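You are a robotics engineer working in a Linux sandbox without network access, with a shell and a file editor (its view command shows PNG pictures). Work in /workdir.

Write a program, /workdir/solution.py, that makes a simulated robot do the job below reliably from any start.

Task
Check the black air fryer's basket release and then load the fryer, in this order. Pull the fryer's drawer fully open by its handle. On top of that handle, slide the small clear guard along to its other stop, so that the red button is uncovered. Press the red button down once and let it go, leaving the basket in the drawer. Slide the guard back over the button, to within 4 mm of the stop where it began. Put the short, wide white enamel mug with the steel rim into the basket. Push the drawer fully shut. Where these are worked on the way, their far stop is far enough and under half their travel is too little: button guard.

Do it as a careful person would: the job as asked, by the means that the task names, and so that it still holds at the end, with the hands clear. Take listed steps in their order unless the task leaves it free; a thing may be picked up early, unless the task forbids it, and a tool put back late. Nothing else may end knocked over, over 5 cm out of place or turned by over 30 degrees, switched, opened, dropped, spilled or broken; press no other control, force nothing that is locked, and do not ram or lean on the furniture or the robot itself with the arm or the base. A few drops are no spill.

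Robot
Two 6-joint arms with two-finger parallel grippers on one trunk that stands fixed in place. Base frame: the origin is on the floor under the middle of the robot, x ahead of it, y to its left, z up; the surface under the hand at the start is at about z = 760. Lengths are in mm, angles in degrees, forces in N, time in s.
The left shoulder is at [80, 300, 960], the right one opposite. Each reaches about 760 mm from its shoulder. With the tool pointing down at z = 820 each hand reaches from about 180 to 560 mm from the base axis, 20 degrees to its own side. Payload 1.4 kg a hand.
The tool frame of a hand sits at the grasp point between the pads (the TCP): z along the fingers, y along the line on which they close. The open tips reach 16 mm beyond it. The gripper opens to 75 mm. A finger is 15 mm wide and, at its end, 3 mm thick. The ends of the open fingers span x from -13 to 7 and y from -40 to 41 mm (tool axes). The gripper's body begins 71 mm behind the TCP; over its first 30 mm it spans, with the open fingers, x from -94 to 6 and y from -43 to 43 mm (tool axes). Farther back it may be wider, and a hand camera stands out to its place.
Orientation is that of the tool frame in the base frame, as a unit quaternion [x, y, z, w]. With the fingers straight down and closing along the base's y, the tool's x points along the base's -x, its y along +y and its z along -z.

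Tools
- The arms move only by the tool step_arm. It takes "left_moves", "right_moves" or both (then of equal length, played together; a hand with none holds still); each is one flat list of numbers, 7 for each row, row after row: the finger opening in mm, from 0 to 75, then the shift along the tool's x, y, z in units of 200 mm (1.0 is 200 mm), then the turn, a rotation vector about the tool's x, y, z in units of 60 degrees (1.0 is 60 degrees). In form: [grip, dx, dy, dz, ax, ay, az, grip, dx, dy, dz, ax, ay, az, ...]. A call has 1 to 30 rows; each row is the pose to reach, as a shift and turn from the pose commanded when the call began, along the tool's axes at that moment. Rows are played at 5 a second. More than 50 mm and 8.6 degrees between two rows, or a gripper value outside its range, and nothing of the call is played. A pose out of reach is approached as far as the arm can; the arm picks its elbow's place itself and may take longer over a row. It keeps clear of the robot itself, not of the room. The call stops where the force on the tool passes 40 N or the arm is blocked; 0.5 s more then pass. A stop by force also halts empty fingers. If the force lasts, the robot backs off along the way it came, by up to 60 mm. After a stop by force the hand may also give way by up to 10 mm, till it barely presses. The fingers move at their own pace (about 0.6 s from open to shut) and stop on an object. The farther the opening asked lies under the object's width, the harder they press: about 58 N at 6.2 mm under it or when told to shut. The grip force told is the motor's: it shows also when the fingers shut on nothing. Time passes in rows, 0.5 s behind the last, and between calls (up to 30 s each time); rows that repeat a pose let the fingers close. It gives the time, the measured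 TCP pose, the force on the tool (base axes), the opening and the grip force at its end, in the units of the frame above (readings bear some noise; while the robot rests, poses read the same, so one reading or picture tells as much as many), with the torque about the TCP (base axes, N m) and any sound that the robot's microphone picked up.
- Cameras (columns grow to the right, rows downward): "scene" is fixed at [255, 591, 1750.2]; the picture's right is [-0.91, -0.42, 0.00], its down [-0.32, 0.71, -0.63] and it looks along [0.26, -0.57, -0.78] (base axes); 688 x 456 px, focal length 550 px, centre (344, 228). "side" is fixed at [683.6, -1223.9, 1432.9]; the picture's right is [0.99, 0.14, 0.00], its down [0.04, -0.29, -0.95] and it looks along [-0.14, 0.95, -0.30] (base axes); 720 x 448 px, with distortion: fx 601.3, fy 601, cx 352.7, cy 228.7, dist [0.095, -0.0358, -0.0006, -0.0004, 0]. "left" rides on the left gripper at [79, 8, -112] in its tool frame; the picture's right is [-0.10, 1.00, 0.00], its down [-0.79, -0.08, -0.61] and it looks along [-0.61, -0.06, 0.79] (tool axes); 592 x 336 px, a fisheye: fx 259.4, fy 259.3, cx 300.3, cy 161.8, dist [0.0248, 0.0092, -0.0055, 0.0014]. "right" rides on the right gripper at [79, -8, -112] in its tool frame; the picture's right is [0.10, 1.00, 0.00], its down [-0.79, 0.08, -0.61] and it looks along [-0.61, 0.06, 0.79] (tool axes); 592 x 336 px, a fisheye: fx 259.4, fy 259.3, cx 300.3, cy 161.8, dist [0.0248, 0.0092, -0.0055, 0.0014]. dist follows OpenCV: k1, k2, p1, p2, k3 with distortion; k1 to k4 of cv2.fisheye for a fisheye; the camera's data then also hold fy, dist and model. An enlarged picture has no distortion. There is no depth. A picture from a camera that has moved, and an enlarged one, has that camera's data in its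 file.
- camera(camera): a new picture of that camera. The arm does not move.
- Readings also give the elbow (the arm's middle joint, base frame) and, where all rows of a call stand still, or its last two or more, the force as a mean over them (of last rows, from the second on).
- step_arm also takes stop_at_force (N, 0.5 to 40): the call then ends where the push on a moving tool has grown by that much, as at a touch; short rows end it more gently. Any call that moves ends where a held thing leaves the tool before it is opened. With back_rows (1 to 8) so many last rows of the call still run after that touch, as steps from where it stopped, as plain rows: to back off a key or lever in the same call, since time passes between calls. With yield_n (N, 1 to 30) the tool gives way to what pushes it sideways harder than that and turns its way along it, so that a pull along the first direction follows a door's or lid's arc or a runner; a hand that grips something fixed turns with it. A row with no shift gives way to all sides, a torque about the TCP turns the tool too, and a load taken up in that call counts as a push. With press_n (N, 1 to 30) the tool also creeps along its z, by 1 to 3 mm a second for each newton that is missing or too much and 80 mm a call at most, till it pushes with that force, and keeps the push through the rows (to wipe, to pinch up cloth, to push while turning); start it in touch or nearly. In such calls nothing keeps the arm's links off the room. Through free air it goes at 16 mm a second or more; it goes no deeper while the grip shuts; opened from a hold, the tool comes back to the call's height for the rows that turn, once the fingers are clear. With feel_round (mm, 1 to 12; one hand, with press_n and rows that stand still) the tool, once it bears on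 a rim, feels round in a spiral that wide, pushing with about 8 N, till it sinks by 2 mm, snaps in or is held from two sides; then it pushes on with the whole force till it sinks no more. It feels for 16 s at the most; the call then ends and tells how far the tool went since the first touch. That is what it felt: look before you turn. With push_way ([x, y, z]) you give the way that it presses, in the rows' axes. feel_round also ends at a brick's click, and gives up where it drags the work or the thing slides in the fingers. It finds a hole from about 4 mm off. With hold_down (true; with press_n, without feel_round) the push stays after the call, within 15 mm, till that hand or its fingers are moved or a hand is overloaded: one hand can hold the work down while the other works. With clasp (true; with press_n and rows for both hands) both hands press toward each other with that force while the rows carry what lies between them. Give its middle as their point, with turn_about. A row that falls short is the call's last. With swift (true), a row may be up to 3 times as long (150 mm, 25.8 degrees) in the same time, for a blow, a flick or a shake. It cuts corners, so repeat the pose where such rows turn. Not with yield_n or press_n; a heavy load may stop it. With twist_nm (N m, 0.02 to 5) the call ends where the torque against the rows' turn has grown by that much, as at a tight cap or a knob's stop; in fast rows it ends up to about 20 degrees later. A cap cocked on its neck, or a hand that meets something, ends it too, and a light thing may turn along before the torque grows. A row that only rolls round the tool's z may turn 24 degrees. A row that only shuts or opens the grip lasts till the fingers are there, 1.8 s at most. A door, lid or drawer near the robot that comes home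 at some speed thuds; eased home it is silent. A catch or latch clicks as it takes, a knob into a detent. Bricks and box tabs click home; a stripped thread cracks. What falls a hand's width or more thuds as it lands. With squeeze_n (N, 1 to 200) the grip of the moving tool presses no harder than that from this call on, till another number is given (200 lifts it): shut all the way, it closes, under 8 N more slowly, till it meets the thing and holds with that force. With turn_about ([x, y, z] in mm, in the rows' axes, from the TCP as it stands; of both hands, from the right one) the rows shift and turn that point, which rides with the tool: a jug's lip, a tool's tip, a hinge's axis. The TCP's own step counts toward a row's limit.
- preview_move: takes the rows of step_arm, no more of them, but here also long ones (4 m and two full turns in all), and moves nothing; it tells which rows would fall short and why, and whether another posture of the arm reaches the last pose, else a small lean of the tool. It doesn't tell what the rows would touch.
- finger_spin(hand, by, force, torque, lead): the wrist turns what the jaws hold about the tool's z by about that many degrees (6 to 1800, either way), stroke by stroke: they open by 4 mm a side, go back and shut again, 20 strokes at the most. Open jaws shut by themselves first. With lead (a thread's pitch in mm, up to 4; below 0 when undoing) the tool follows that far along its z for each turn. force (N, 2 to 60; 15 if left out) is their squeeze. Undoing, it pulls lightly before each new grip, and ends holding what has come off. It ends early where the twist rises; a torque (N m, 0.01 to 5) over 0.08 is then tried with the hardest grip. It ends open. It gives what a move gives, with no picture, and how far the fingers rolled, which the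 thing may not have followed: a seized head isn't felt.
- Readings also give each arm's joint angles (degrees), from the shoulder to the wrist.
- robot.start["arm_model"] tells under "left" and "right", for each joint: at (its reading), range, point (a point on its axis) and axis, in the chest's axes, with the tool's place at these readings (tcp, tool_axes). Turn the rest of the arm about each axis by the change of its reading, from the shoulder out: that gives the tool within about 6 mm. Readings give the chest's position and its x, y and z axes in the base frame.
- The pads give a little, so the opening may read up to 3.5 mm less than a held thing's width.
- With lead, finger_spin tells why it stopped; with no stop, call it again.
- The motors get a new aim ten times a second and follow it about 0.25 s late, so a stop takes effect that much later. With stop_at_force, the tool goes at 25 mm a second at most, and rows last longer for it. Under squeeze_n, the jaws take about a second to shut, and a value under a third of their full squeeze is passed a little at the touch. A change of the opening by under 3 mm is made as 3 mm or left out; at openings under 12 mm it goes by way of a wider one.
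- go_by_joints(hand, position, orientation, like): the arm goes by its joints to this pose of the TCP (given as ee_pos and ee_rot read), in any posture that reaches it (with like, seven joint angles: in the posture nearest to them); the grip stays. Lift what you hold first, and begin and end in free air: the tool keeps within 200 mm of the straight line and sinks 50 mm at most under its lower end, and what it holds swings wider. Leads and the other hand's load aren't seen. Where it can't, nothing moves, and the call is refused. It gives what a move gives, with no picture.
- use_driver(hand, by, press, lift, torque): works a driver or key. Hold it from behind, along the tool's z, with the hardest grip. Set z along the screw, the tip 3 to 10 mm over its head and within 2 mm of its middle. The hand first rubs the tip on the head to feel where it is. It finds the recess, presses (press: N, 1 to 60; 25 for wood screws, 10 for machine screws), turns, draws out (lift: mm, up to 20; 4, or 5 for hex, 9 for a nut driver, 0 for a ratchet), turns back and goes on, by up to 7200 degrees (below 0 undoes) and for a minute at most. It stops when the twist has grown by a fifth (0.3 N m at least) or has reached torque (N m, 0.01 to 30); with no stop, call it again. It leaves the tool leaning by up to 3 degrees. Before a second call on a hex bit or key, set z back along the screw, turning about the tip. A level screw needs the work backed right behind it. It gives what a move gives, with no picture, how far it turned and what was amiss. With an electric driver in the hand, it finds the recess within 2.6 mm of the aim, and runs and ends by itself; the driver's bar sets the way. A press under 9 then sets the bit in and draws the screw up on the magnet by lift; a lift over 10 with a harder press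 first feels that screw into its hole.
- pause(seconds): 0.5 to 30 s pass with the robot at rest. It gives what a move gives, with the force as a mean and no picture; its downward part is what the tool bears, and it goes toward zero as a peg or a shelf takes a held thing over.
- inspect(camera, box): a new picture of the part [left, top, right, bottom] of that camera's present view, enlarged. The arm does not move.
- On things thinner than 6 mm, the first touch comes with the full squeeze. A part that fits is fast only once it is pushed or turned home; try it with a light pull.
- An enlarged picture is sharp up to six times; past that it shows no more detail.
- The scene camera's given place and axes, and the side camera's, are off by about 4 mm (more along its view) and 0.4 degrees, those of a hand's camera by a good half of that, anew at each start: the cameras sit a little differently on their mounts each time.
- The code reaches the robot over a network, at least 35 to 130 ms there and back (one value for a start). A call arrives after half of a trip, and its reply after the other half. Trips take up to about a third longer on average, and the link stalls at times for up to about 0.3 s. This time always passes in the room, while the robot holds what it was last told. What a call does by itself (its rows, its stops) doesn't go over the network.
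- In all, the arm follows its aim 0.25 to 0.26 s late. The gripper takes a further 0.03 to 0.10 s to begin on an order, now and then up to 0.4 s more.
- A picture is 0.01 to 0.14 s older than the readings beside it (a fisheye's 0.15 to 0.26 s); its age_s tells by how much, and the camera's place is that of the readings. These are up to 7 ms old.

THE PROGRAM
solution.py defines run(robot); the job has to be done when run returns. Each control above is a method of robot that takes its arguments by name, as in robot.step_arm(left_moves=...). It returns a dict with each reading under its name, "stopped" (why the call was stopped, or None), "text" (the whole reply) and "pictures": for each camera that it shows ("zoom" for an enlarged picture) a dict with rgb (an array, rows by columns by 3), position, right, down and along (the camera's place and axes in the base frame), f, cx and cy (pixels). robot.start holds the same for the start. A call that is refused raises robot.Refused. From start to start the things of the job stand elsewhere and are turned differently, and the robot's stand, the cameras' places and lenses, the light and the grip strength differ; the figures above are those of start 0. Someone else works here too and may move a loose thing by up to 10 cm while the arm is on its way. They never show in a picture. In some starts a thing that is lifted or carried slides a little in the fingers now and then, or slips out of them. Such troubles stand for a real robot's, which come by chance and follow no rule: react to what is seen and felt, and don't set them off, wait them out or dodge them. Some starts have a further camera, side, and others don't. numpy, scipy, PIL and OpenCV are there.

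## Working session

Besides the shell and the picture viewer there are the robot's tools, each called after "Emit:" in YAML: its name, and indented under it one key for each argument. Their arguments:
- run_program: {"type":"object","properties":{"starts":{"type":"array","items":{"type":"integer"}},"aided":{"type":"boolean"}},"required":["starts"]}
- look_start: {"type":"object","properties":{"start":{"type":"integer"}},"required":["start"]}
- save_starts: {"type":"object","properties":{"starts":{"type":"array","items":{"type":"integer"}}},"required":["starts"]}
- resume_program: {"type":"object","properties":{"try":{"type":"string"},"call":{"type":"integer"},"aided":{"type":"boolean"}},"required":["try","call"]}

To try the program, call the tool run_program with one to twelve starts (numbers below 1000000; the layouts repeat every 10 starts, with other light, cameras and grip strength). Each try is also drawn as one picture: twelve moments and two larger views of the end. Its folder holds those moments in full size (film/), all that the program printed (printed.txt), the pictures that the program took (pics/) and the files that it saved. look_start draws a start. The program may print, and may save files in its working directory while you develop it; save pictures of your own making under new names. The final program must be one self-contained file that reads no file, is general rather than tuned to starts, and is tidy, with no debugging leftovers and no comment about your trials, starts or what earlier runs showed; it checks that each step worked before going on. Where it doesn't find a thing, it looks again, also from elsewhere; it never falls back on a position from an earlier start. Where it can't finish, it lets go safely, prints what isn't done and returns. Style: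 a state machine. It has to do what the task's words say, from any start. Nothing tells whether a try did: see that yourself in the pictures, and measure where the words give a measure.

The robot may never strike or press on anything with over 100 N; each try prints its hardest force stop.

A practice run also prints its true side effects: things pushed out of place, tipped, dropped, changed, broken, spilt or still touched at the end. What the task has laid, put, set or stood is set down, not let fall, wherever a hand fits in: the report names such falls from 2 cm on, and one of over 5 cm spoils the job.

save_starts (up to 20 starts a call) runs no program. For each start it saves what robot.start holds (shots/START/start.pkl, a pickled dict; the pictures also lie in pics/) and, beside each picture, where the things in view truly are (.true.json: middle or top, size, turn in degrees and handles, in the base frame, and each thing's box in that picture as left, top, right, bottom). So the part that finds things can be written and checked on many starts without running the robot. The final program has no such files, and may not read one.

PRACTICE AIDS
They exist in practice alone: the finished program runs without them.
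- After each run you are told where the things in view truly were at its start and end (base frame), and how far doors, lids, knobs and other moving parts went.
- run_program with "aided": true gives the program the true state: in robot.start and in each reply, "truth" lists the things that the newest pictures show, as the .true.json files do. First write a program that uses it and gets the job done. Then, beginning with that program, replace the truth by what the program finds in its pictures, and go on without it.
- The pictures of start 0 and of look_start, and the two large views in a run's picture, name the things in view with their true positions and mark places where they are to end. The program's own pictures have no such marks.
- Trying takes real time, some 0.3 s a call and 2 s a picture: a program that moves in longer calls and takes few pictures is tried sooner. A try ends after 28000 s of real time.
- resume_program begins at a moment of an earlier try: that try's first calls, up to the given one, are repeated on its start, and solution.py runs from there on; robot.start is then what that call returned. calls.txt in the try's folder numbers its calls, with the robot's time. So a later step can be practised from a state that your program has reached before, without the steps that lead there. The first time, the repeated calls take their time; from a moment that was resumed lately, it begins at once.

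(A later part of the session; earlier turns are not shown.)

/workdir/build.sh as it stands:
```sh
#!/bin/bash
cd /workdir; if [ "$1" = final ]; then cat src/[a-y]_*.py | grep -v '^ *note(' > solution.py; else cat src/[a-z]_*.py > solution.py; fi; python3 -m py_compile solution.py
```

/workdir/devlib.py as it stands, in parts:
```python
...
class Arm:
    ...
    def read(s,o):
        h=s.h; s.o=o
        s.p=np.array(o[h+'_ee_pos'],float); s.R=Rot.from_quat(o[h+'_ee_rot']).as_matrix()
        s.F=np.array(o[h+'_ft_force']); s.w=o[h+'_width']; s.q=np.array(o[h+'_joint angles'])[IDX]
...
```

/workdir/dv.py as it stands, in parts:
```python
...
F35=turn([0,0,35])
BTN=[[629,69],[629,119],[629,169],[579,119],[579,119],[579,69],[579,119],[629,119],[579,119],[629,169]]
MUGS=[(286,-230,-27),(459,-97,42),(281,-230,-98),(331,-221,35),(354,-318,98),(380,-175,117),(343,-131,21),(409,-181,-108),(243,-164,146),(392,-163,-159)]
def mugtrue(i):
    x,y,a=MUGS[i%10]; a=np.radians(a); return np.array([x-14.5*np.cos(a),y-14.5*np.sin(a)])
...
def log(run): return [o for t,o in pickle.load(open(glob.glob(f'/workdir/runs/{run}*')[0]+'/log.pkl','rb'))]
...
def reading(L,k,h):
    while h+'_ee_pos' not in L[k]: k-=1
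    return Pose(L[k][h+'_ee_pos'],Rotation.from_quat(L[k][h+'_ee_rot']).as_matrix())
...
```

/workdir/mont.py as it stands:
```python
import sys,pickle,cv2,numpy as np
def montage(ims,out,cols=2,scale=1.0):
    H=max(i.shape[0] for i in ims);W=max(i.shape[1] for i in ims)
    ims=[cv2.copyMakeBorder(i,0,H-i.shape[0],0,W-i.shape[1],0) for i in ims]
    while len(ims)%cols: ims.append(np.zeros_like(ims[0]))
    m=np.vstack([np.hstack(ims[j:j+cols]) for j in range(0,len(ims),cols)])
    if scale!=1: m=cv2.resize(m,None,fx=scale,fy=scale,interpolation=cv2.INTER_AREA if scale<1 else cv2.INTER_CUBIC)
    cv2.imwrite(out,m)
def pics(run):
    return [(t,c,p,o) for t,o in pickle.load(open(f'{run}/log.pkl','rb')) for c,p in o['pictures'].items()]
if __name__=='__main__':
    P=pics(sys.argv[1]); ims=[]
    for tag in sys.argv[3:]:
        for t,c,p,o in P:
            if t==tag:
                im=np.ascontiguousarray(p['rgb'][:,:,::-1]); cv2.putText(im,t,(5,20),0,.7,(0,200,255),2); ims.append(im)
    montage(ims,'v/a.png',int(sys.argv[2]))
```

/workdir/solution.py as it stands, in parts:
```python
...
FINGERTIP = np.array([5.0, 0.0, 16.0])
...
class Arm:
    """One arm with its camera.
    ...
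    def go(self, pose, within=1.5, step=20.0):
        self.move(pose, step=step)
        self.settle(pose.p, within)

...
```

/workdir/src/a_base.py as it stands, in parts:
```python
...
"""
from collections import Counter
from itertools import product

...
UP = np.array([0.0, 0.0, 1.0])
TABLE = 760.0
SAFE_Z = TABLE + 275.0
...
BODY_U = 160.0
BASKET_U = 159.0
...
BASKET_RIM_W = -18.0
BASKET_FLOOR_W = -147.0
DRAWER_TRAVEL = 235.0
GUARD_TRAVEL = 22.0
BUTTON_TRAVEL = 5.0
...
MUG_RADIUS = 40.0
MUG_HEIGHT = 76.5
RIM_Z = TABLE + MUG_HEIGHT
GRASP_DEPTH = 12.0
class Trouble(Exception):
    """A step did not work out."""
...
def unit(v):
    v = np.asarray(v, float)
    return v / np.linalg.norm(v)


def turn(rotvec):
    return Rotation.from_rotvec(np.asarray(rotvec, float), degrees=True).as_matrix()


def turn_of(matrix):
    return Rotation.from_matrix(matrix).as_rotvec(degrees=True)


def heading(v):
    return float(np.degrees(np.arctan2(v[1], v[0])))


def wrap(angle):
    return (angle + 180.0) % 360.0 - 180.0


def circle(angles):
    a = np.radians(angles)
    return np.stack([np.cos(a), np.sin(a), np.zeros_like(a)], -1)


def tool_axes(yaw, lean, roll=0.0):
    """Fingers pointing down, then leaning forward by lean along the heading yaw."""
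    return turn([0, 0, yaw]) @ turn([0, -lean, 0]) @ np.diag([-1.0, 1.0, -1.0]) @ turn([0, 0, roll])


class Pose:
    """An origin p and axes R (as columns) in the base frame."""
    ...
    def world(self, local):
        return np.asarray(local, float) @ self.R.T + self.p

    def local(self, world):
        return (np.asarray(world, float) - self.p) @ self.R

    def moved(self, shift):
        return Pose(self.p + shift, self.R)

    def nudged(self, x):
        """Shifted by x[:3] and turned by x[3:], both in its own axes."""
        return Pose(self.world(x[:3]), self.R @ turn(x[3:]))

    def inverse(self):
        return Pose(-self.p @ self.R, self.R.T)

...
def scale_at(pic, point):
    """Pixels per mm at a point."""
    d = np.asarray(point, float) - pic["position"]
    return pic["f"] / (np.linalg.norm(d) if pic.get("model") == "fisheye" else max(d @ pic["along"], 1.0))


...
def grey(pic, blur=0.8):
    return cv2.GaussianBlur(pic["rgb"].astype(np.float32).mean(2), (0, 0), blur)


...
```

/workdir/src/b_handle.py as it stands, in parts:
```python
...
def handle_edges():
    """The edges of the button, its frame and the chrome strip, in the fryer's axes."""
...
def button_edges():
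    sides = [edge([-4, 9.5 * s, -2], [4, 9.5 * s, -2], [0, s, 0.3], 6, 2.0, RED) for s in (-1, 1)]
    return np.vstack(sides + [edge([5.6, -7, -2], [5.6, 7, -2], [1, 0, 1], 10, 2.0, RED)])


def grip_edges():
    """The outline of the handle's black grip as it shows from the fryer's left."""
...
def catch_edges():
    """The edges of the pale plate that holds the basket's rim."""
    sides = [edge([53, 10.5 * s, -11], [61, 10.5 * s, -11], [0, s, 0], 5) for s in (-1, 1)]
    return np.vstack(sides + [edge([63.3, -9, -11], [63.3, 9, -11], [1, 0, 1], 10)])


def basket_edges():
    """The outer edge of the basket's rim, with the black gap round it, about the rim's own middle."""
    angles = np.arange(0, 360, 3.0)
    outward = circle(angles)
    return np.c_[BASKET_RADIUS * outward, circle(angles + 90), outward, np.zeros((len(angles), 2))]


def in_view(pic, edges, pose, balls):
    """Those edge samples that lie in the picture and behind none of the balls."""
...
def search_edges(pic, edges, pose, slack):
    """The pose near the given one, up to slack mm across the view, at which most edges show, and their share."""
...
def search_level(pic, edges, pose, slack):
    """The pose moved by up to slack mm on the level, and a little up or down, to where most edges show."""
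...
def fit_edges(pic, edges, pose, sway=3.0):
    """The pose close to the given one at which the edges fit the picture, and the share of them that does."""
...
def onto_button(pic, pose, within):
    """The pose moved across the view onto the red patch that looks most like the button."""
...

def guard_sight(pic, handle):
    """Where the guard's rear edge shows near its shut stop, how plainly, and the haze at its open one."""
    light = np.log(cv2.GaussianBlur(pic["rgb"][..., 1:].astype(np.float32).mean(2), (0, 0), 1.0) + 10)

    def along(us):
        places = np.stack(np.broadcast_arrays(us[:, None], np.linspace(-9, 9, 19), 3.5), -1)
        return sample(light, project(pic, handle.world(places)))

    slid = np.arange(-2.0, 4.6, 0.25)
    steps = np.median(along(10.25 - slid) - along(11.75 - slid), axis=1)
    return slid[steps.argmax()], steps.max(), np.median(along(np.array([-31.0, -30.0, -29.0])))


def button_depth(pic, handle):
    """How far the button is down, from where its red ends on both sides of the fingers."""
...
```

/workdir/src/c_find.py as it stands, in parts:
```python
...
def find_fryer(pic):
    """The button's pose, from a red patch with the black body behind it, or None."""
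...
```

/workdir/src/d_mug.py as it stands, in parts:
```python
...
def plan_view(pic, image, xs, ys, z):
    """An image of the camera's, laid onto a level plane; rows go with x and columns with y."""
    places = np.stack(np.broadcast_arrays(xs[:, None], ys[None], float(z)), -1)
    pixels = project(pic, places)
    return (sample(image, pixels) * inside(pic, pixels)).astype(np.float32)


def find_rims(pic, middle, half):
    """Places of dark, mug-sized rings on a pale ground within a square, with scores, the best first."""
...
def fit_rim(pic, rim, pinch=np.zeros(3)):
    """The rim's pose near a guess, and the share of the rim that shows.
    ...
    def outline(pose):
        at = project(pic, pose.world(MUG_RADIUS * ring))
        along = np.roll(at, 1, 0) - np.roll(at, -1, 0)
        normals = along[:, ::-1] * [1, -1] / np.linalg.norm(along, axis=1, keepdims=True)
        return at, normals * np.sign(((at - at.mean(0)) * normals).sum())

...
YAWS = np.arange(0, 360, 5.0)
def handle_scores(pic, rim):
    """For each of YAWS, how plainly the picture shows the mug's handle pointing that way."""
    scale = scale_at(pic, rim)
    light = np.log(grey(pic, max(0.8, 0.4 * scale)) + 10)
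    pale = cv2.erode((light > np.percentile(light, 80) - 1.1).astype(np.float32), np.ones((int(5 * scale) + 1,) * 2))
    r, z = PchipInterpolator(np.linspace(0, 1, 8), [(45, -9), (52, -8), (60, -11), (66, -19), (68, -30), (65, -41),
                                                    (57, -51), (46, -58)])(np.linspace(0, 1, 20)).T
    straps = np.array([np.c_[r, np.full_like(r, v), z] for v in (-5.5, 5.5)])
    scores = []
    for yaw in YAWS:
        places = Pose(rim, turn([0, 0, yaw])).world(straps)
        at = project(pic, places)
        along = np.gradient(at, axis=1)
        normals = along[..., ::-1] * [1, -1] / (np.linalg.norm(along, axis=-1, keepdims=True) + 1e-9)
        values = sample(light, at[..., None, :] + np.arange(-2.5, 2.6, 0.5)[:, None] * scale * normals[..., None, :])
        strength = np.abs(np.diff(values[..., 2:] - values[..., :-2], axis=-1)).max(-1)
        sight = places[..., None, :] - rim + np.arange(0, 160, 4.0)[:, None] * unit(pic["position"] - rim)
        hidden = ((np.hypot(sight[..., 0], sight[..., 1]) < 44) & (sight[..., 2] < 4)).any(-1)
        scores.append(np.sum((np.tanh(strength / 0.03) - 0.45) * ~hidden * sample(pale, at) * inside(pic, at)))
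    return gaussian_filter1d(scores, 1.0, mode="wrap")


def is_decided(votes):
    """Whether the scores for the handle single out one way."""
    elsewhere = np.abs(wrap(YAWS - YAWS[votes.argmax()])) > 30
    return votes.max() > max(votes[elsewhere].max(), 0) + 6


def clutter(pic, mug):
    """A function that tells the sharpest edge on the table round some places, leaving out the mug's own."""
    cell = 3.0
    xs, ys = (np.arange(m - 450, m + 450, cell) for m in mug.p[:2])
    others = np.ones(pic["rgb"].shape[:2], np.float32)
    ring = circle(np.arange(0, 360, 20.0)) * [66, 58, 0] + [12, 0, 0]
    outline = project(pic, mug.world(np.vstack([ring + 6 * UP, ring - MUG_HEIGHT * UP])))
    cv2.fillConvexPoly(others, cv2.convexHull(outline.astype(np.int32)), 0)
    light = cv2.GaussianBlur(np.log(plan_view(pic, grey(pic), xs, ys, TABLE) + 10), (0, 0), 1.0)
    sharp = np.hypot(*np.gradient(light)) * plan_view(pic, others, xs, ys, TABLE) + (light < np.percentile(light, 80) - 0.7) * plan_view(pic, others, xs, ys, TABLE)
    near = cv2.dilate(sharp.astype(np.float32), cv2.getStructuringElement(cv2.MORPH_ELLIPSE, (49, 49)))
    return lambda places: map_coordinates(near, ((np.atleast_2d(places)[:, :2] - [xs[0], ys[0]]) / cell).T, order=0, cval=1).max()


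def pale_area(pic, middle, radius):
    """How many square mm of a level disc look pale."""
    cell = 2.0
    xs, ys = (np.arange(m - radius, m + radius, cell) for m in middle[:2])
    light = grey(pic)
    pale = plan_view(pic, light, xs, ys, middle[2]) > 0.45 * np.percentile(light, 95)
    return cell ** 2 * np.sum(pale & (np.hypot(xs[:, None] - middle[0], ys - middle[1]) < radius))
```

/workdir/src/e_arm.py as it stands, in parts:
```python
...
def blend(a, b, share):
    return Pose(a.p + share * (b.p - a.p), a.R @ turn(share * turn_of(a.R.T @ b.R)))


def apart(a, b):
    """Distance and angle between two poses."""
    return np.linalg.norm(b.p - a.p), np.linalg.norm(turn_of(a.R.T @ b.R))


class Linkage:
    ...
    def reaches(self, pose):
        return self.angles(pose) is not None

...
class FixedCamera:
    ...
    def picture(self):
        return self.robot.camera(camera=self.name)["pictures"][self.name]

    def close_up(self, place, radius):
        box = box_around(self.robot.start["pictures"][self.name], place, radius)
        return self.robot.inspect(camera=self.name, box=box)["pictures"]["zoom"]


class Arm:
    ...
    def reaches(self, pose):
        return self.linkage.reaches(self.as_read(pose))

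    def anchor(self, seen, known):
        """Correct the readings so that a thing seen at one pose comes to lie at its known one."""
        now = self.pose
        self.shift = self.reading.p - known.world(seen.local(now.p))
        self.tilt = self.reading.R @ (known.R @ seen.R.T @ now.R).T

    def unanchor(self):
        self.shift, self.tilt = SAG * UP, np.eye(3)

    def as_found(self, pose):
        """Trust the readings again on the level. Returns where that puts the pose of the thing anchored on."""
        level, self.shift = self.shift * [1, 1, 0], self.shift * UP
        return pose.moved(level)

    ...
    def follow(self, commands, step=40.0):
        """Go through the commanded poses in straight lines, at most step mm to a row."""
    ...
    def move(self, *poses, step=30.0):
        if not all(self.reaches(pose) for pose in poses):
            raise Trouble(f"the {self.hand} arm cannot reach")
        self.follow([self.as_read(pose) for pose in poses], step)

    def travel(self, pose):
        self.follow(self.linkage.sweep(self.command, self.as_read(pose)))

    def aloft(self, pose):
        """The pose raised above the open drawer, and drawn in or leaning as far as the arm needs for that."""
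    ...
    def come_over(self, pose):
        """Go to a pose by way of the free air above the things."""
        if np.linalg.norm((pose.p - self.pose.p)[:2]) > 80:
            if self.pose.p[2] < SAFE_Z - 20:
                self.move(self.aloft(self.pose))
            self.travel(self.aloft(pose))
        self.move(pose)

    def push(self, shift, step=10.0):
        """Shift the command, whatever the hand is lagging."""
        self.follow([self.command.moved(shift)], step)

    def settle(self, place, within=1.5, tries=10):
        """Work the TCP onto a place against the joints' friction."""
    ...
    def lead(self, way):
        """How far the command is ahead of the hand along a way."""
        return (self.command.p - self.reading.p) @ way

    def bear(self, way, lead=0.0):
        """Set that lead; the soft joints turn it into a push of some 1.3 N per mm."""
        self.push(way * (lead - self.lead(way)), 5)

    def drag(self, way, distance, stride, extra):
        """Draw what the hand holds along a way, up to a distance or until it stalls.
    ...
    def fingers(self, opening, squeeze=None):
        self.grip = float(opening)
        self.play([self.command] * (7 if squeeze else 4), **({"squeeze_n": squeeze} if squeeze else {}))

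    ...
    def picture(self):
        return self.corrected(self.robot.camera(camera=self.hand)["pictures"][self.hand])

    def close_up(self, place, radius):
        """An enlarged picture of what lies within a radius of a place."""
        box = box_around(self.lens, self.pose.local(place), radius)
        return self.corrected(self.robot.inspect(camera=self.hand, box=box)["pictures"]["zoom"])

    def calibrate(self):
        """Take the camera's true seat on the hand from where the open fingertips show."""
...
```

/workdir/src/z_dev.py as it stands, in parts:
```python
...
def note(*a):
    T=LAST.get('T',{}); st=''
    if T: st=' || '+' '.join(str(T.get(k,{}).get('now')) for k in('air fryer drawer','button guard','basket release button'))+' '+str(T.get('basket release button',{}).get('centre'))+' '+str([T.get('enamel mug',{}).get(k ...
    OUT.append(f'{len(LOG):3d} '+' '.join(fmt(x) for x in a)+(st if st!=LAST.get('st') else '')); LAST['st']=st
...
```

View /workdir/v/a.png

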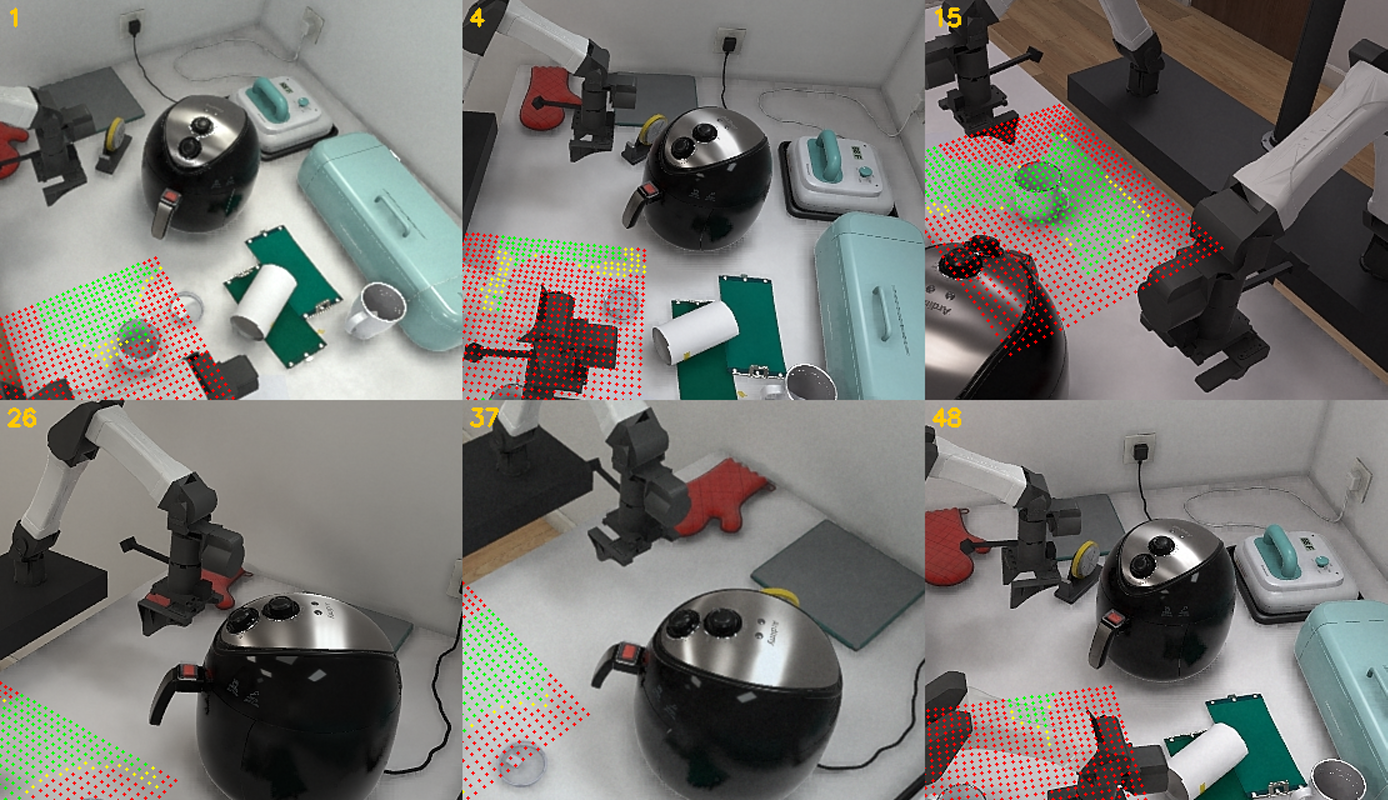

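```bash
cd /workdir && python3 - <<'E'
s=open('src/d_mug.py').read()
old=s[s.index('    sharp = np.hypot'):s.index('def pale_area')]
s=s.replace(old,'''    sharp = np.hypot(*np.gradient(light)) + (light < np.percentile(light[light > 3], 80) - 0.7)
    sharp *= 1 - plan_view(pic, own, xs, ys, TABLE)
    near = cv2.dilate(sharp, cv2.getStructuringElement(cv2.MORPH_ELLIPSE, (49, 49)))
    return lambda places: map_coordinates(near, ((places[:, :2] - [xs[0], ys[0]]) / cell).T, order=0, cval=1).max()


''')
s=s.replace("others = np.ones(pic","own = np.zeros(pic").replace("cv2.fillConvexPoly(others, cv2.convexHull(outline.astype(np.int32)), 0)","cv2.fillConvexPoly(own, cv2.convexHull(outline.astype(np.int32)), 1)")
open('src/d_mug.py','w').write(s)
E
cat > src/f_plan.py <<'E'

# ---------------------------------------------------------------- planning

# Poses of the hands in the handle's axes.
HANDLE_GRASP = Pose([-38, 0, -56], tool_axes(0, 60))
HANDLE_PROP = Pose([-42.5, 5, -75], tool_axes(-90, 80, -13))
SIDE_VIEW = Pose([-25, 70, 75], tool_axes(-90, 66))
GRIP_VIEW = Pose([-48, 68, -38], tool_axes(-90, 80))
OVER_BUTTON = tool_axes(0, 30)

LIFTS = np.arange(30, 211, 30)
RIM_OPENING = 44.0


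def tip_at(u, w, v=0.0):
    """The right hand's pose with its fingertips at a place over the handle."""
    return Pose([u, v, w] - OVER_BUTTON @ FINGERTIP, OVER_BUTTON)


def hand_balls(opening):
    """The hand as balls in its own axes: x, y, z and a radius."""
    finger = [(0, 12, 2, 4), (-3, 0, 3, 5), (2, -15, 5, 5), (-16, -15, 4, 5), (1, -35, 8, 7), (-30, -35, 6, 6),
              (0, -55, 12, 8), (-30, -55, 12, 8), (-55, -55, 10, 8), (-72, -57, 10, 8), (-90, -58, 10, 8)]
    balls = [(x, s * (opening / 2 + out), z, r) for s in (-1, 1) for x, z, out, r in finger]
    balls += [(x, y, z, 11) for x in (-4, -30, -58, -84) for y in (-33, -11, 11, 33) for z in (-80, -92)]
    balls += [(-44, 0, z, 31) for z in (-115, -145, -175, -205)]
    balls += [(x, 0, -125, 8) for x in (0, 20, 40, 60)] + [(88, 0, -123, 22)]
    return np.array(balls, float)


def mug_balls():
    """The mug as balls, from the middle of its rim, with x towards its handle."""
    wall = [(*36 * way[:2], z, 5.5) for way in circle(np.arange(0, 360, 30.0)) for z in (-4, -38, -71)]
    handle = [(56, 0, -14, 7), (64, 0, -24, 7), (64, 0, -42, 7), (54, 0, -56, 7)]
    return np.array(wall + handle + [(0, 0, -38, 38)], float)


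def placed(pose, balls):
    return np.c_[pose.world(balls[:, :3]), balls[:, 3]]


def laden_balls(held):
    """The hand and the mug that it holds; held is the mug's pose in the hand's axes."""
    return np.vstack([hand_balls(4.0), placed(held, mug_balls())])


def beyond(a, b):
    """Signed distance to the region where both a and b are negative."""
    return np.hypot(np.maximum(a, 0), np.maximum(b, 0)) + np.minimum(np.maximum(a, b), 0)


def fryer_gap(fryer, drawn, poses, balls):
    """The least gap between balls that ride along some poses and the fryer with its drawer drawn out."""
    balls = np.vstack([placed(pose, balls) for pose in poses])
    u, v, w = (fryer.local(balls[:, :3]) + [drawn, 0, 0]).T
    r, angle = np.hypot(u - BASKET_U, v), np.abs(np.arctan2(v, BASKET_U - u))
    inner = np.interp(w, [BASKET_FLOOR_W, BASKET_RIM_W], [88, 95])
    gaps = [beyond(np.maximum(inner - r, r - 107), w - BASKET_RIM_W),
            beyond(np.maximum(np.abs(r - 121.5) - 21.5, (angle - np.radians(56)) * r), w + 7),
            beyond(np.maximum(np.abs(u) - 22, np.abs(v) - 21), np.abs(w + 11) - 18),
            beyond(np.maximum(np.abs(u + 36) - 20, np.abs(v) - 19), np.abs(w + 53) - 43),
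            beyond(np.hypot(u - BODY_U - drawn, v) - 95, w - 65) - 47]
    return float((np.min(gaps, axis=0) - balls[:, 3]).min())


def mug_gap(mug, poses, balls):
    """The least gap between balls that ride along some poses and a mug that stands on the table."""
    balls = np.vstack([placed(pose, balls) for pose in poses])
    d = balls[:, :3] - mug.p
    return float((beyond(np.hypot(d[:, 0], d[:, 1]) - 72, d[:, 2]) - balls[:, 3]).min())


def line(start, end):
    return [blend(start, end, share) for share in np.linspace(0, 1, int(apart(start, end)[0] / 20) + 2)]


def backed_off(grasp):
    """The pose from which the hand looks at the mug before it closes in."""
    return grasp.moved(15 * UP - 75 * grasp.R[:, 2])


def rim_grasps(arm, fryer, drawn, mug, leans):
    """Poses that pinch the mug's rim away from its handle and can be got at, the handiest first."""
    bearing = heading(mug.p - arm.linkage.base)
    options = []
    for lean, skew, side in product(leans, range(-60, 61, 10), (-1, 1)):
        axes = tool_axes(bearing + skew, lean)
        outward = side * axes[:, 1]
        from_handle = abs(wrap(heading(outward) - heading(mug.R[:, 0])))
        if from_handle > 45:
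            cost = abs(skew) / 10 + max(0, 70 - from_handle) / 5
            options.append((cost, Pose(mug.p + (MUG_RADIUS - 0.7) * outward - GRASP_DEPTH * UP, axes)))
    for _, grasp in sorted(options, key=lambda option: option[0]):
        view = backed_off(grasp)
        if arm.reaches(grasp.moved(8 * circle(bearing) + 20 * UP)) and arm.reaches(view):
            way = line(arm.aloft(view), view) + line(view, grasp)
            if fryer_gap(fryer, drawn, way, hand_balls(RIM_OPENING)) > 25:
                yield grasp


def upward(arm, pose, held, heights):
    """Poses that raise the held mug straight up, leaning forward no more than the arm needs; or None."""
    poses, least = [], 0
    forward = unit((pose.R[:, 2] - pose.R[:, 0]) * [1, 1, 0])
    for height in heights:
        raised = pose.moved(height * UP)
        middle = (raised @ held).world([0, 0, -MUG_HEIGHT / 2])
        for least in range(least, 41, 4):
            spin = turn(least * np.cross(forward, UP))
            leaning = Pose(middle + spin @ (raised.p - middle), spin @ raised.R)
            if arm.reaches(leaning.moved(6 * forward)):
                poses.append(leaning)
                break
        else:
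            return None
    return poses


def plan_loading(arm, fryer, held):
    """The least gap on the way up from where the held mug stands best in the basket, and that way."""
    balls, hand = laden_balls(held), held.inverse()
    bottom = fryer.world([BASKET_U - DRAWER_TRAVEL, 0, BASKET_FLOOR_W + MUG_HEIGHT])
    straight = heading(bottom - arm.linkage.base) - heading(hand.R[:, 2] - hand.R[:, 0])
    options = []
    for skew in range(-45, 46, 5):
        upright = Pose(bottom, turn([0, 0, straight + skew])) @ hand
        poses = [upright.moved(fryer.R @ [u, v, 0]) for u, v in product(range(-24, 25, 4), repeat=2)]
        options.append(max(((fryer_gap(fryer, DRAWER_TRAVEL, [pose], balls), pose) for pose in poses),
                           key=lambda option: option[0]))
    best = -np.inf, None
    for gap, pose in sorted(options, key=lambda option: -option[0]):
        way = gap > best[0] and upward(arm, pose, held, np.arange(0, 176, 25))
        if way and apart(way[0], pose)[1] < 5:
            best = max(best, (fryer_gap(fryer, DRAWER_TRAVEL, way, balls), way), key=lambda option: option[0])
    return best


def loading_grasp(arm, fryer, mug):
    """The best grasp for taking a mug to the open basket, or None."""
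    best = 8, None
    for grasp in islice(rim_grasps(arm, fryer, DRAWER_TRAVEL, mug, (22, 28)), 10):
        held = grasp.inverse() @ mug
        way = upward(arm, grasp, held, LIFTS)
        if way and fryer_gap(fryer, DRAWER_TRAVEL, way, laden_balls(held)) > 15:
            gap, _ = plan_loading(arm, fryer, held)
            if gap > best[0] + 1:
                best = gap, grasp
    return best[1]


def in_the_way(fryer, mug):
    """Whether the drawer, or a hand that works on it, would come too near a mug."""
    handles = [fryer.moved(-drawn * fryer.R[:, 0]) for drawn in np.arange(0, DRAWER_TRAVEL + 46, 20)]
    hands = [handle @ HANDLE_GRASP for handle in handles]
    hands += [fryer @ HANDLE_PROP.moved([-DRAWER_TRAVEL, v, 0]) for v in (0, 30, 60)]
    return (mug_gap(mug, hands, hand_balls(60)) < 18
            or min(fryer_gap(fryer, drawn, [mug], mug_balls()) for drawn in np.linspace(0, DRAWER_TRAVEL, 12)) < 15)


def plan_move(right, left, fryer, drawn, mug, crowding):
    """The right hand's grasp on the mug and its pose at a free spot where the mug stands better, or None."""
    spots = [mug.p + [x, y, 0] for x, y in product(range(-300, 301, 20), repeat=2) if np.hypot(x, y) > 25]
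    spots = [spot for spot in spots if np.linalg.norm((spot - left.linkage.base)[:2]) < 540
             and crowding(spot[None]) < 0.05
             and fryer_gap(fryer, DRAWER_TRAVEL, [Pose(spot, mug.R)], np.array([[0, 0, -30, 90.0]])) > 0
             and not in_the_way(fryer, Pose(spot, mug.R))]
    spots.sort(key=lambda spot: np.linalg.norm(spot - mug.p) + 150 * (crowding(np.linspace(mug.p, spot, 12)) > 0.1))
    grasps = list(islice(rim_grasps(right, fryer, drawn, mug, (8, 20)), 12))
    for spot in spots[:40:4]:
        for grasp in grasps:
            goal = grasp.moved(spot - mug.p)
            way = line(grasp, goal) + line(goal, backed_off(goal)) + line(backed_off(goal), goal.moved(200 * UP))
            if (right.reaches(goal.moved(30 * UP)) and right.reaches(backed_off(goal))
                    and fryer_gap(fryer, drawn, way, hand_balls(RIM_OPENING)) > 25
                    and fryer_gap(fryer, drawn, line(mug, Pose(spot, mug.R)), mug_balls() + [0, 0, 15, 0]) > 12):
                if loading_grasp(left, fryer, Pose(spot, mug.R)):
                    return grasp, goal
                break
    return None
E
sed -i 's/from itertools import product/from itertools import islice, product/' src/a_base.py
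cat > src/g_job.py <<'E'

# ---------------------------------------------------------------- the job

STEPS = ["pull the drawer fully open", "slide the guard open", "press the red button",
         "slide the guard back", "put the mug into the basket", "push the drawer shut"]
NOTHING, DRAWER_OPEN, GUARD_OPEN, PRESSED, GUARD_BACK, LOADED, FINISHED = range(7)


class Job:
    """A state machine: each state does one thing, checks it and returns the next state."""

    def __init__(self, robot):
        self.left, self.right = Arm(robot, "left"), Arm(robot, "right")
        self.fixed_cameras = [FixedCamera(robot, name) for name in ("scene", "side") if name in robot.start["pictures"]]
        self.progress = NOTHING
        self.visits = Counter()
        self.fryer = None  # the button's pose while the drawer is shut
        self.drawn = 0.0  # how far the drawer is out
        self.shut_guard_look = None
        self.mug = None  # the rim's pose where the mug last stood, x towards its handle
        self.votes = None  # the scores for the way that handle points
        self.held = None  # the mug's pose in the hand that holds it

    @property
    def inward(self):
        return self.fryer.R[:, 0]

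    @property
    def handle(self):
        return self.fryer.moved(-self.drawn * self.inward)

    @property
    def basket(self):
        return self.handle.nudged([BASKET_U, 0, BASKET_RIM_W, 0, 0, 0])

    # ------------------------------------------------------------ looking

    def viewpoints(self, lean):
        """Cameras that look at the table from ever more places."""
        yield from self.fixed_cameras
        for arm, bearings in ((self.right, (20, 60, -20)), (self.left, (-50, -10))):
            arm.fingers(75)
            for bearing in bearings:
                arm.come_over(Pose(arm.linkage.base + 220 * circle(bearing) + SAFE_Z * UP, tool_axes(bearing, lean)))
                yield arm
            self.park(arm)

    def sight_button(self, arm):
        """Anchor an arm roughly on the red button."""
        seen = onto_button(arm.close_up(self.handle.p, 120), self.handle, 90)
        if seen is None:
            raise Trouble("the red button is not in sight")
        note('button', arm.hand, self.handle.local(seen.p))
        arm.anchor(seen, self.handle)

    def sight_top(self, edges=None):
        """Anchor the right arm on the handle's top. Returns the picture and the handle's pose in it."""
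        if edges is None:
            edges = np.vstack([handle_edges(), button_edges()] + [catch_edges()] * int(self.drawn > 100))
        pic = self.right.close_up(self.handle.world([0, 0, -5]), 42)
        seen, share = fit_edges(pic, edges, search_edges(pic, edges, self.handle, 4)[0])
        note('sight', self.handle.local(seen.p), turn_of(self.handle.R.T @ seen.R), share)
        if share < 0.5:
            raise Trouble("the handle's top is not plainly seen")
        self.right.anchor(seen, self.handle)
        return pic, seen

    def sight_grip(self):
        """Anchor the left arm on the outline of the handle's grip."""
        pic = self.left.close_up(self.handle.world([-35, 16, -58]), 75)
        seen, _ = search_edges(pic, grip_edges(), self.handle, 22)
        seen, share = search_edges(pic, grip_edges(), seen, 7)
        note('grip', self.handle.local(seen.p), turn_of(self.handle.R.T @ seen.R), share)
        if share < 0.45:
            raise Trouble("the handle's grip is not plainly seen")
        self.left.anchor(seen, self.handle)

    def look_at_guard(self):
        """Bring the right hand over the guard and tell how it looks."""
        right = self.right
        right.fingers(50)
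        view = self.handle @ tip_at(-12, 24)
        if np.linalg.norm(right.pose.p - view.p) > 30:
            right.come_over(self.handle @ tip_at(-25, 40))
            self.sight_button(right)
            self.sight_top()
        right.go(view, 2)
        look = guard_sight(*self.sight_top())
        note('guard', look)
        return look

    def guard_is_open(self, look):
        return look.edge < 0.6 * self.shut_guard_look.edge and look.haze > self.shut_guard_look.haze + 0.15

    def guard_is_shut(self, look):
        return look.edge > 0.6 * self.shut_guard_look.edge and abs(look.slid - self.shut_guard_look.slid) < 2.0

    def sight_mug(self, arm, within):
        """Anchor an arm on the standing mug, which must be within so many mm of where it was seen."""
        score, place = find_rims(arm.close_up(self.mug.p, 50 + within), self.mug.p, within)[0]
        pic = arm.close_up(place - 10 * UP, 90)
        rim, share = fit_rim(pic, Pose(place, np.eye(3)))
        note('rim', arm.hand, score, rim.p - self.mug.p, turn_of(rim.R), share)
        if share < 0.5 or abs(rim.p[2] - RIM_Z) > 22:
            raise Trouble("the mug is no longer where it was seen")
        self.votes = self.votes / 2 + handle_scores(pic, rim)
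        note('votes', YAWS[self.votes.argmax()], self.votes.max(), YAWS[handle_scores(pic, rim).argmax()], handle_scores(pic, rim).max())
        standing = Pose([*rim.p[:2], RIM_Z], np.eye(3))
        arm.anchor(rim, standing)
        self.mug = Pose(arm.as_found(standing).p, turn([0, 0, YAWS[self.votes.argmax()]]))

    def sight_held(self, arm):
        """Check that the mug hangs in the hand, and take note of how."""
        mug = arm.pose @ self.held
        rim, share = fit_rim(arm.close_up(mug.p, 70), mug, arm.pose.R[:, 1])
        note('held', mug.local(rim.p), turn_of(mug.R.T @ rim.R), share, arm.width, arm.pose.local(rim.p))
        if arm.width < 1.0:
            raise Trouble("the mug has slipped out of the fingers")
        if share > 0.3:
            self.held = arm.pose.inverse() @ rim

    def sight_basket(self):
        """Anchor the left arm, which holds the mug, on the basket's rim; its height is known from the mug."""
        left, basket = self.left, self.basket
        pic, balls = left.close_up(basket.p, 135), placed(left.pose, laden_balls(self.held))
        seen = search_level(pic, in_view(pic, basket_edges(), basket, balls), basket, 36)
        seen, share = fit_edges(pic, in_view(pic, basket_edges(), seen, balls), seen, sway=1.0)
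        note('basket', basket.local(seen.p), turn_of(basket.R.T @ seen.R), share)
        if share < 0.35:
            raise Trouble("the basket's rim is not plainly seen")
        height = left.shift[2]
        left.anchor(seen, basket)
        left.shift[2] = height

    # ------------------------------------------------------------ motions

    def park(self, arm):
        bearing = 10 if arm is self.left else -45
        arm.unanchor()
        arm.come_over(Pose(arm.linkage.base + 280 * circle(bearing) + SAFE_Z * UP, tool_axes(bearing, 12)))

    def withdraw(self, arm):
        """Let go, back off along the fingers and park."""
        arm.follow([arm.reading], 5)
        arm.fingers(max(arm.grip, min(75.0, arm.width + 25)))
        back = arm.pose.moved(10 * UP - 55 * arm.pose.R[:, 2])
        if arm.pose.p[2] < SAFE_Z - 20 and arm.reaches(back):
            arm.move(back, step=15)
        self.park(arm)

    def grasp_handle(self):
        right = self.right
        right.fingers(75)
        views = (self.handle @ tip_at(u, 25) for u in range(-60, -260, -10))
        right.come_over(next((view for view in views if right.reaches(view.moved(15 * self.inward))), self.handle))
        self.sight_button(right)
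        self.sight_top()
        self.fryer = right.as_found(self.fryer)
        grasp = self.handle @ HANDLE_GRASP
        right.move(grasp.moved(-60 * self.inward + 70 * UP), grasp.moved(-45 * self.inward + 10 * UP))
        right.go(grasp, 2.5)
        right.fingers(0, squeeze=50)
        note('grasp', right.width)
        if not 31 < right.width < 39:
            raise Trouble("the fingers missed the handle")

    def release_handle(self):
        right = self.right
        right.bear(self.inward)
        right.fingers(62)
        right.move(right.pose.moved(-40 * self.inward + 10 * UP), right.pose.moved(-55 * self.inward + 80 * UP))

    def slide_guard(self, start, end, force):
        """Pinch the guard's sides and slide it from one stop to the other."""
        right, height = self.right, -1.0
        right.go(self.handle @ tip_at(-2 - start, 7), 1.5, step=8)
        self.sight_top()
        for _ in range(4):
            right.settle((self.handle @ tip_at(-2 - start, height)).p, 0.9)
            right.fingers(0, squeeze=3 * force)
            note('pinch', right.width, self.handle.local(right.pose.world(FINGERTIP)))
            if 25 < right.width < 34.5:
                way = self.inward * np.sign(start - end)
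                right.push(0.7 * GUARD_TRAVEL * way, 3)
                stalled = right.drag(way, 0.3 * GUARD_TRAVEL + 9, 2.5, force)
                note('slid', stalled, right.lead(way), right.width, self.handle.local(right.pose.world(FINGERTIP)))
                right.bear(way, 1)
                break
            height += 2.0 if right.width > 30 else -2.5
            right.fingers(50)
        right.fingers(50)
        right.push(22 * UP)

    def approach_mug(self, arm, grasp):
        arm.fingers(RIM_OPENING)
        arm.come_over(backed_off(grasp))
        self.sight_mug(arm, 45)

    def pick(self, arm, grasp):
        """Pinch the mug's rim and lift it a little."""
        self.held = grasp.inverse() @ self.mug
        arm.move(backed_off(grasp))
        arm.go(grasp.moved(-45 * grasp.R[:, 2]), 2.5)
        facing = self.mug.R
        self.sight_mug(arm, 15)
        self.mug = Pose(self.mug.p, facing)
        arm.go(self.mug @ self.held.inverse(), 1.5, step=15)
        arm.fingers(0, squeeze=200)
        note('mug grip', arm.width)
        if not 1.0 < arm.width < 9:
            raise Trouble("the fingers missed the mug's rim")
        arm.go(arm.pose.moved(14 * UP), 3, step=6)
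        self.sight_held(arm)

    def set_down(self, arm, floor):
        """Lower the held mug until its foot meets a floor, and let go."""
        for _ in range(12):
            mug = arm.pose @ self.held
            foot = (mug.world(mug_balls()[:, :3])[:, 2] - mug_balls()[:, 3]).min()
            note('foot', foot - floor, arm.lead(-UP), arm.force)
            if foot < floor + 0.5 or arm.lead(-UP) > 14:
                break
            arm.push(-np.clip(0.6 * (foot - floor), 2, 8) * UP, 4)
        arm.fingers(24)

    # ------------------------------------------------------------ states

    def survey(self):
        for arm in (self.left, self.right):
            if self.visits["survey"] == 1:
                arm.calibrate()
            note('lens', arm.hand, arm.lens_error)
            self.park(arm)
        self.fryer = next(filter(None, (find_fryer(eye.picture()) for eye in self.viewpoints(lean=35))), None)
        if self.fryer is None:
            raise Trouble("the fryer was not found")
        note('fryer', self.fryer.p, heading(self.inward))
        return self.find_mug

    def find_mug(self):
        """Find the mug and the way its handle points, and see whether it has to be moved first."""
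        self.park(self.left)
        self.park(self.right)
        table = (self.left.linkage.base + self.right.linkage.base) / 2 + [350, -130, 0]
        found, self.votes = None, np.zeros(len(YAWS))
        for eye in self.viewpoints(lean=12):
            guesses = [(1.0, found)] if found is not None else find_rims(eye.picture(), table, 400)
            for score, guess in guesses:
                if score < 0.25:
                    break
                pic = eye.close_up(guess - 25 * UP, 125)
                note('guess', score, guess, find_rims(pic, guess, 45)[0])
                score, place = find_rims(pic, guess, 45)[0]
                if score > 0.45:
                    found = place if found is None else found
                    self.votes += handle_scores(pic, Pose(place, np.eye(3)))
                    note('votes', YAWS[self.votes.argmax()], self.votes.max(), is_decided(self.votes))
                    break
            if is_decided(self.votes) or (eye is self.left and found is not None):
                break
        if found is None:
            raise Trouble("the mug was not found")
        self.park(self.left)
        self.mug = Pose(found, turn([0, 0, YAWS[self.votes.argmax()]]))
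        if self.progress == NOTHING and in_the_way(self.fryer, self.mug):
            return self.move_mug
        if loading_grasp(self.left, self.fryer, self.mug) is None:
            return self.move_mug
        return self.open_drawer if self.progress == NOTHING else self.take_mug

    def move_mug(self):
        """Set the mug down clear of the drawer, where the left hand can take it."""
        right = self.right
        for eye in self.viewpoints(lean=12):
            plan = plan_move(right, self.left, self.fryer, self.drawn, self.mug, clutter(eye.picture(), self.mug))
            if plan:
                break
        else:
            raise Trouble("there is no way to bring the mug to a better place")
        self.park(self.left)
        (grasp, goal), before = plan, self.mug.p
        note('move', self.mug.p, grasp.p, goal.p, heading(grasp.R[:, 2]))
        self.approach_mug(right, grasp)
        self.pick(right, grasp.moved(self.mug.p - before))
        right.go(goal.moved(14 * UP), 4, step=15)
        self.sight_held(right)
        self.set_down(right, TABLE)
        right.move(backed_off(right.pose), step=15)
        return self.find_mug

    def open_drawer(self):
        right, way = self.right, -self.inward
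        self.grasp_handle()
        start = right.pose.p - self.drawn * way
        try:
            stuck = right.drag(way, 15, 3, 18)
            note('crack', stuck, right.lead(way), right.force)
            if not stuck:
                right.drag(way, DRAWER_TRAVEL - 45 - (right.pose.p - start) @ way, 30, 20)
                stuck = right.drag(way, 60, 3, 6)
            note('pulled', stuck, (right.pose.p - start) @ self.fryer.R, right.lead(way), right.force)
        finally:
            self.drawn = min(DRAWER_TRAVEL, (right.pose.p - start) @ way)
        self.release_handle()
        if not stuck or self.drawn < DRAWER_TRAVEL - 5:
            raise Trouble("the drawer did not come to its stop")
        self.drawn, self.progress = DRAWER_TRAVEL, DRAWER_OPEN
        return self.open_guard

    def open_guard(self):
        look = self.look_at_guard()
        self.shut_guard_look = self.shut_guard_look or look
        if self.guard_is_open(look):
            self.progress = GUARD_OPEN
            return self.hold_handle
        self.slide_guard(0, GUARD_TRAVEL, 3 + 2 * self.visits["open_guard"])
        return self.open_guard

    def hold_handle(self):
        """A press would tip the fryer and the guard would shove the drawer in, so the left hand holds the handle."""
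        left, aside = self.left, self.handle.R[:, 1]
        if self.right.pose.p[2] < SAFE_Z - 20:
            self.right.move(self.handle @ tip_at(-12, 50), self.handle @ tip_at(-12, 60, -130))
        left.fingers(56)
        left.come_over(self.handle @ SIDE_VIEW)
        self.sight_button(left)
        left.move(self.handle @ GRIP_VIEW)
        self.sight_grip()
        prop = self.handle @ HANDLE_PROP
        left.go(prop.moved(45 * aside), 3)
        left.go(prop, 3, step=10)
        left.bear(aside)
        left.fingers(0, squeeze=50)
        note('prop', left.width, self.handle.local(left.pose.p), left.force, self.handle.R.T @ (left.command.p - left.reading.p))
        if not 11 < left.width < 23:
            raise Trouble("the left hand missed the handle")
        left.bear(UP, 5)
        left.bear(-self.inward, 4)
        return self.press_button if self.progress == GUARD_OPEN else self.shut_guard

    def press_button(self):
        right = self.right
        if not self.guard_is_open(self.look_at_guard()):
            self.progress = DRAWER_OPEN
            raise Trouble("the guard covers the button")
        right.fingers(0, squeeze=30)
        right.go(self.handle @ tip_at(0, 10), 1.2, step=8)
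        self.sight_top(np.vstack([handle_edges(), button_edges()]))
        right.settle((self.handle @ tip_at(0, 6)).p, 1.0)
        depth, right.clicked = 0.0, False
        try:
            while depth < BUTTON_TRAVEL - 0.4 and right.lead(-UP) < 22:
                right.push(-3 * UP, 3)
                depth = button_depth(*self.sight_top(handle_edges()))
                note('press', depth, self.handle.local(right.pose.world(FINGERTIP)), right.lead(-UP), right.force)
        finally:
            if right.clicked or depth > 0.7 * BUTTON_TRAVEL:
                self.progress = PRESSED
        right.move(self.handle @ tip_at(-2, 24), step=12)
        if self.progress < PRESSED:
            raise Trouble("the button did not go down")
        return self.shut_guard

    def shut_guard(self):
        if self.guard_is_shut(self.look_at_guard()):
            self.progress = GUARD_BACK
            return self.free_handle
        self.slide_guard(GUARD_TRAVEL, 0, 3 + 2 * self.visits["shut_guard"])
        return self.shut_guard

    def free_handle(self):
        left = self.left
        self.park(self.right)
        left.bear(UP)
        left.bear(self.inward)
        left.fingers(56)
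        left.move(left.pose.moved(65 * self.handle.R[:, 1] + 10 * UP), self.handle @ SIDE_VIEW.moved([0, 20, 0]))
        return self.find_mug

    def take_mug(self):
        left = self.left
        self.park(self.right)
        self.approach_mug(left, loading_grasp(left, self.fryer, self.mug))
        grasp = loading_grasp(left, self.fryer, self.mug)
        if grasp is None:
            self.park(left)
            return self.move_mug
        note('take', self.mug.p, grasp.p, heading(grasp.R[:, 2]))
        if fryer_gap(self.fryer, self.drawn, line(left.pose, backed_off(grasp)), hand_balls(RIM_OPENING)) < 20:
            left.move(left.aloft(left.pose), left.aloft(backed_off(grasp)))
        self.pick(left, grasp)
        return self.load_mug

    def load_mug(self):
        left = self.left
        left.move(*upward(left, left.pose, self.held, LIFTS), step=20)
        self.sight_held(left)
        gap, way = plan_loading(left, self.fryer, self.held)
        note('way', gap, way[0].p, heading(way[0].R[:, 2]), self.handle.local((way[0] @ self.held).p), heading((way[0] @ self.held).R[:, 0]) - heading(self.inward))
        left.travel(way[-1].moved(10 * UP - 45 * unit(way[-1].R[:, 2] * [1, 1, 0])))
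        self.sight_held(left)
        self.sight_basket()
        gap, way = plan_loading(left, self.fryer, self.held)
        note('way', gap, way[0].p, heading(way[0].R[:, 2]), self.handle.local((way[0] @ self.held).p))
        for pose in way[:0:-1]:
            left.go(pose, 2.5, step=10)
        left.go(way[0].moved(12 * UP), 2.5, step=6)
        self.set_down(left, self.handle.p[2] + BASKET_FLOOR_W)
        left.move(*way[1:], step=15)
        left.move(way[-1].moved(10 * UP - 70 * unit(way[-1].R[:, 2] * [1, 1, 0])))
        return self.check_basket

    def check_basket(self):
        left = self.left
        area = pale_area(left.picture(), self.basket.p, 85)
        note('pale', area, pale_area(self.fixed_cameras[0].picture(), self.basket.p, 85))
        self.park(left)
        note('pale', area, pale_area(self.fixed_cameras[0].picture(), self.basket.p, 85))
        if area < 1000:
            return self.find_mug
        self.progress = LOADED
        return self.shut_drawer

    def shut_drawer(self):
        right, way = self.right, self.inward
        self.grasp_handle()
        shut, right.clicked = right.pose.p + self.drawn * way, False
        try:
            right.drag(way, self.drawn - 50, 30, 20)
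            limit = 12 + 4 * self.visits["shut_drawer"]
            while not right.clicked and right.lead(way) < limit and (right.pose.p - shut) @ way < 6:
                right.push(3 * way, 3)
            right.bear(way, max(9, right.lead(way)))
            note('pushed', right.clicked, (right.pose.p - shut) @ self.fryer.R, right.lead(way), right.force)
        finally:
            self.drawn = max(0.0, (shut - right.pose.p) @ way)
        self.release_handle()
        if not right.clicked and self.drawn > 1.5:
            raise Trouble("the drawer did not go home")
        self.progress = FINISHED
        self.park(right)
        return None

    def recover(self):
        """Get the hands clear and take the job up again at the first step that is not done."""
        self.withdraw(self.right)
        self.withdraw(self.left)
        if self.fryer is None:
            return self.survey
        return [self.find_mug, self.open_guard, self.hold_handle, self.hold_handle,
                self.find_mug, self.shut_drawer, None][self.progress]


def run(robot):
    job = Job(robot)
    state = job.survey
    while state:
        job.visits[state.__name__] += 1
        if job.visits[state.__name__] > (8 if state == job.find_mug else 4):
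            break
        note('==', state.__name__)
        try:
            state = state()
        except (Trouble, robot.Refused) as trouble:
            print(f"{state.__name__}: {trouble}")
            note('TROUBLE', trouble)
            state = job.recover
    if job.progress < FINISHED:
        print("Not done: " + "; ".join(STEPS[job.progress:]))
E
python3 - <<'E'
s=open('/workdir/src/b_handle.py').read()
s=s.replace("def guard_sight(pic, handle):",'GuardLook = namedtuple("GuardLook", "slid edge haze")\n\n\ndef guard_sight(pic, handle):')
s=s.replace("    return slid[steps.argmax()], steps.max(), np.median(along(np.array([-31.0, -30.0, -29.0])))","    return GuardLook(slid[steps.argmax()], steps.max(), np.median(along(np.array([-31.0, -30.0, -29.0]))))")
open('/workdir/src/b_handle.py','w').write(s)
s=open('/workdir/src/a_base.py').read()
s=s.replace("import Counter","import Counter, namedtuple")
open('/workdir/src/a_base.py','w').write(s)
s=open('/workdir/src/d_mug.py').read()
s=s.replace("    scale = scale_at(pic, rim)\n    light = np.log(grey(pic, max(0.8","    scale = scale_at(pic, rim.p)\n    light = np.log(grey(pic, max(0.8")
s=s.replace("places = Pose(rim, turn([0, 0, yaw])).world(straps)","places = rim.nudged([0, 0, 0, 0, 0, yaw]).world(straps)")
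s=s.replace('sight = places[..., None, :] - rim + np.arange(0, 160, 4.0)[:, None] * unit(pic["position"] - rim)','sight = rim.local(places[..., None, :] + np.arange(0, 160, 4.0)[:, None] * unit(pic["position"] - rim.p))')
open('/workdir/src/d_mug.py','w').write(s)
E
./build.sh; cat > t_plan.py <<'E'
from dv import *
class R: pass
r=R(); r.start=pickle.load(open('shots/0/start.pkl','rb')); J=Job(r)
for i in range(10):
    F=Pose(np.r_[BTN[i],955],F35); mug=Pose(np.r_[mugtrue(i),RIM_Z],turn([0,0,MUGS[i][2]]))
    t=time.time(); gr=loading_grasp(J.left,F,mug); t1=time.time()-t
    s=f'{i} inway {in_the_way(F,mug)} grasp {gr and round(heading(gr.R[:,2]))} gap {gr and round(plan_loading(J.left,F,gr.inverse()@mug)[0],1)} {t1:.1f}s'
    if gr is None or in_the_way(F,mug):
        for drawn in (0,235):
            t=time.time(); pl=plan_move(J.right,J.left,F,drawn,mug,lambda p:float(p[:,0].min()<245))
            s+=f' | move {pl and (mug.p+pl[1].p-pl[0].p)[:2]} {time.time()-t:.1f}s'
    print(s,mug.p[:2])
E
python3 t_plan.py
```

```text
0 inway False grasp -48 gap 16.5 3.7s [ 273.08 -223.42]
1 inway True grasp None gap None 0.3s | move [ 308.22 -126.7 ] 3.1s | move None 0.7s [ 448.22 -106.7 ]
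2 inway False grasp -77 gap 19.1 2.8s [ 283.02 -215.64]
3 inway False grasp -84 gap 11.2 0.7s [ 319.12 -229.32]
4 inway False grasp None gap None 0.1s | move [ 276.02 -192.36] 2.9s | move [ 276.02 -192.36] 2.9s [ 356.02 -332.36]
5 inway False grasp None gap None 0.2s | move [ 286.58 -187.92] 3.0s | move [ 286.58 -187.92] 3.0s [ 386.58 -187.92]
6 inway False grasp -58 gap 12.9 2.7s [ 329.46 -136.2 ]
7 inway False grasp None gap None 0.2s | move [ 353.48 -147.21] 2.4s | move [ 353.48 -147.21] 2.5s [ 413.48 -167.21]
8 inway False grasp -58 gap 15.0 2.8s [ 255.02 -172.11]
9 inway False grasp -43 gap 11.1 1.9s [ 405.54 -157.8 ]
```

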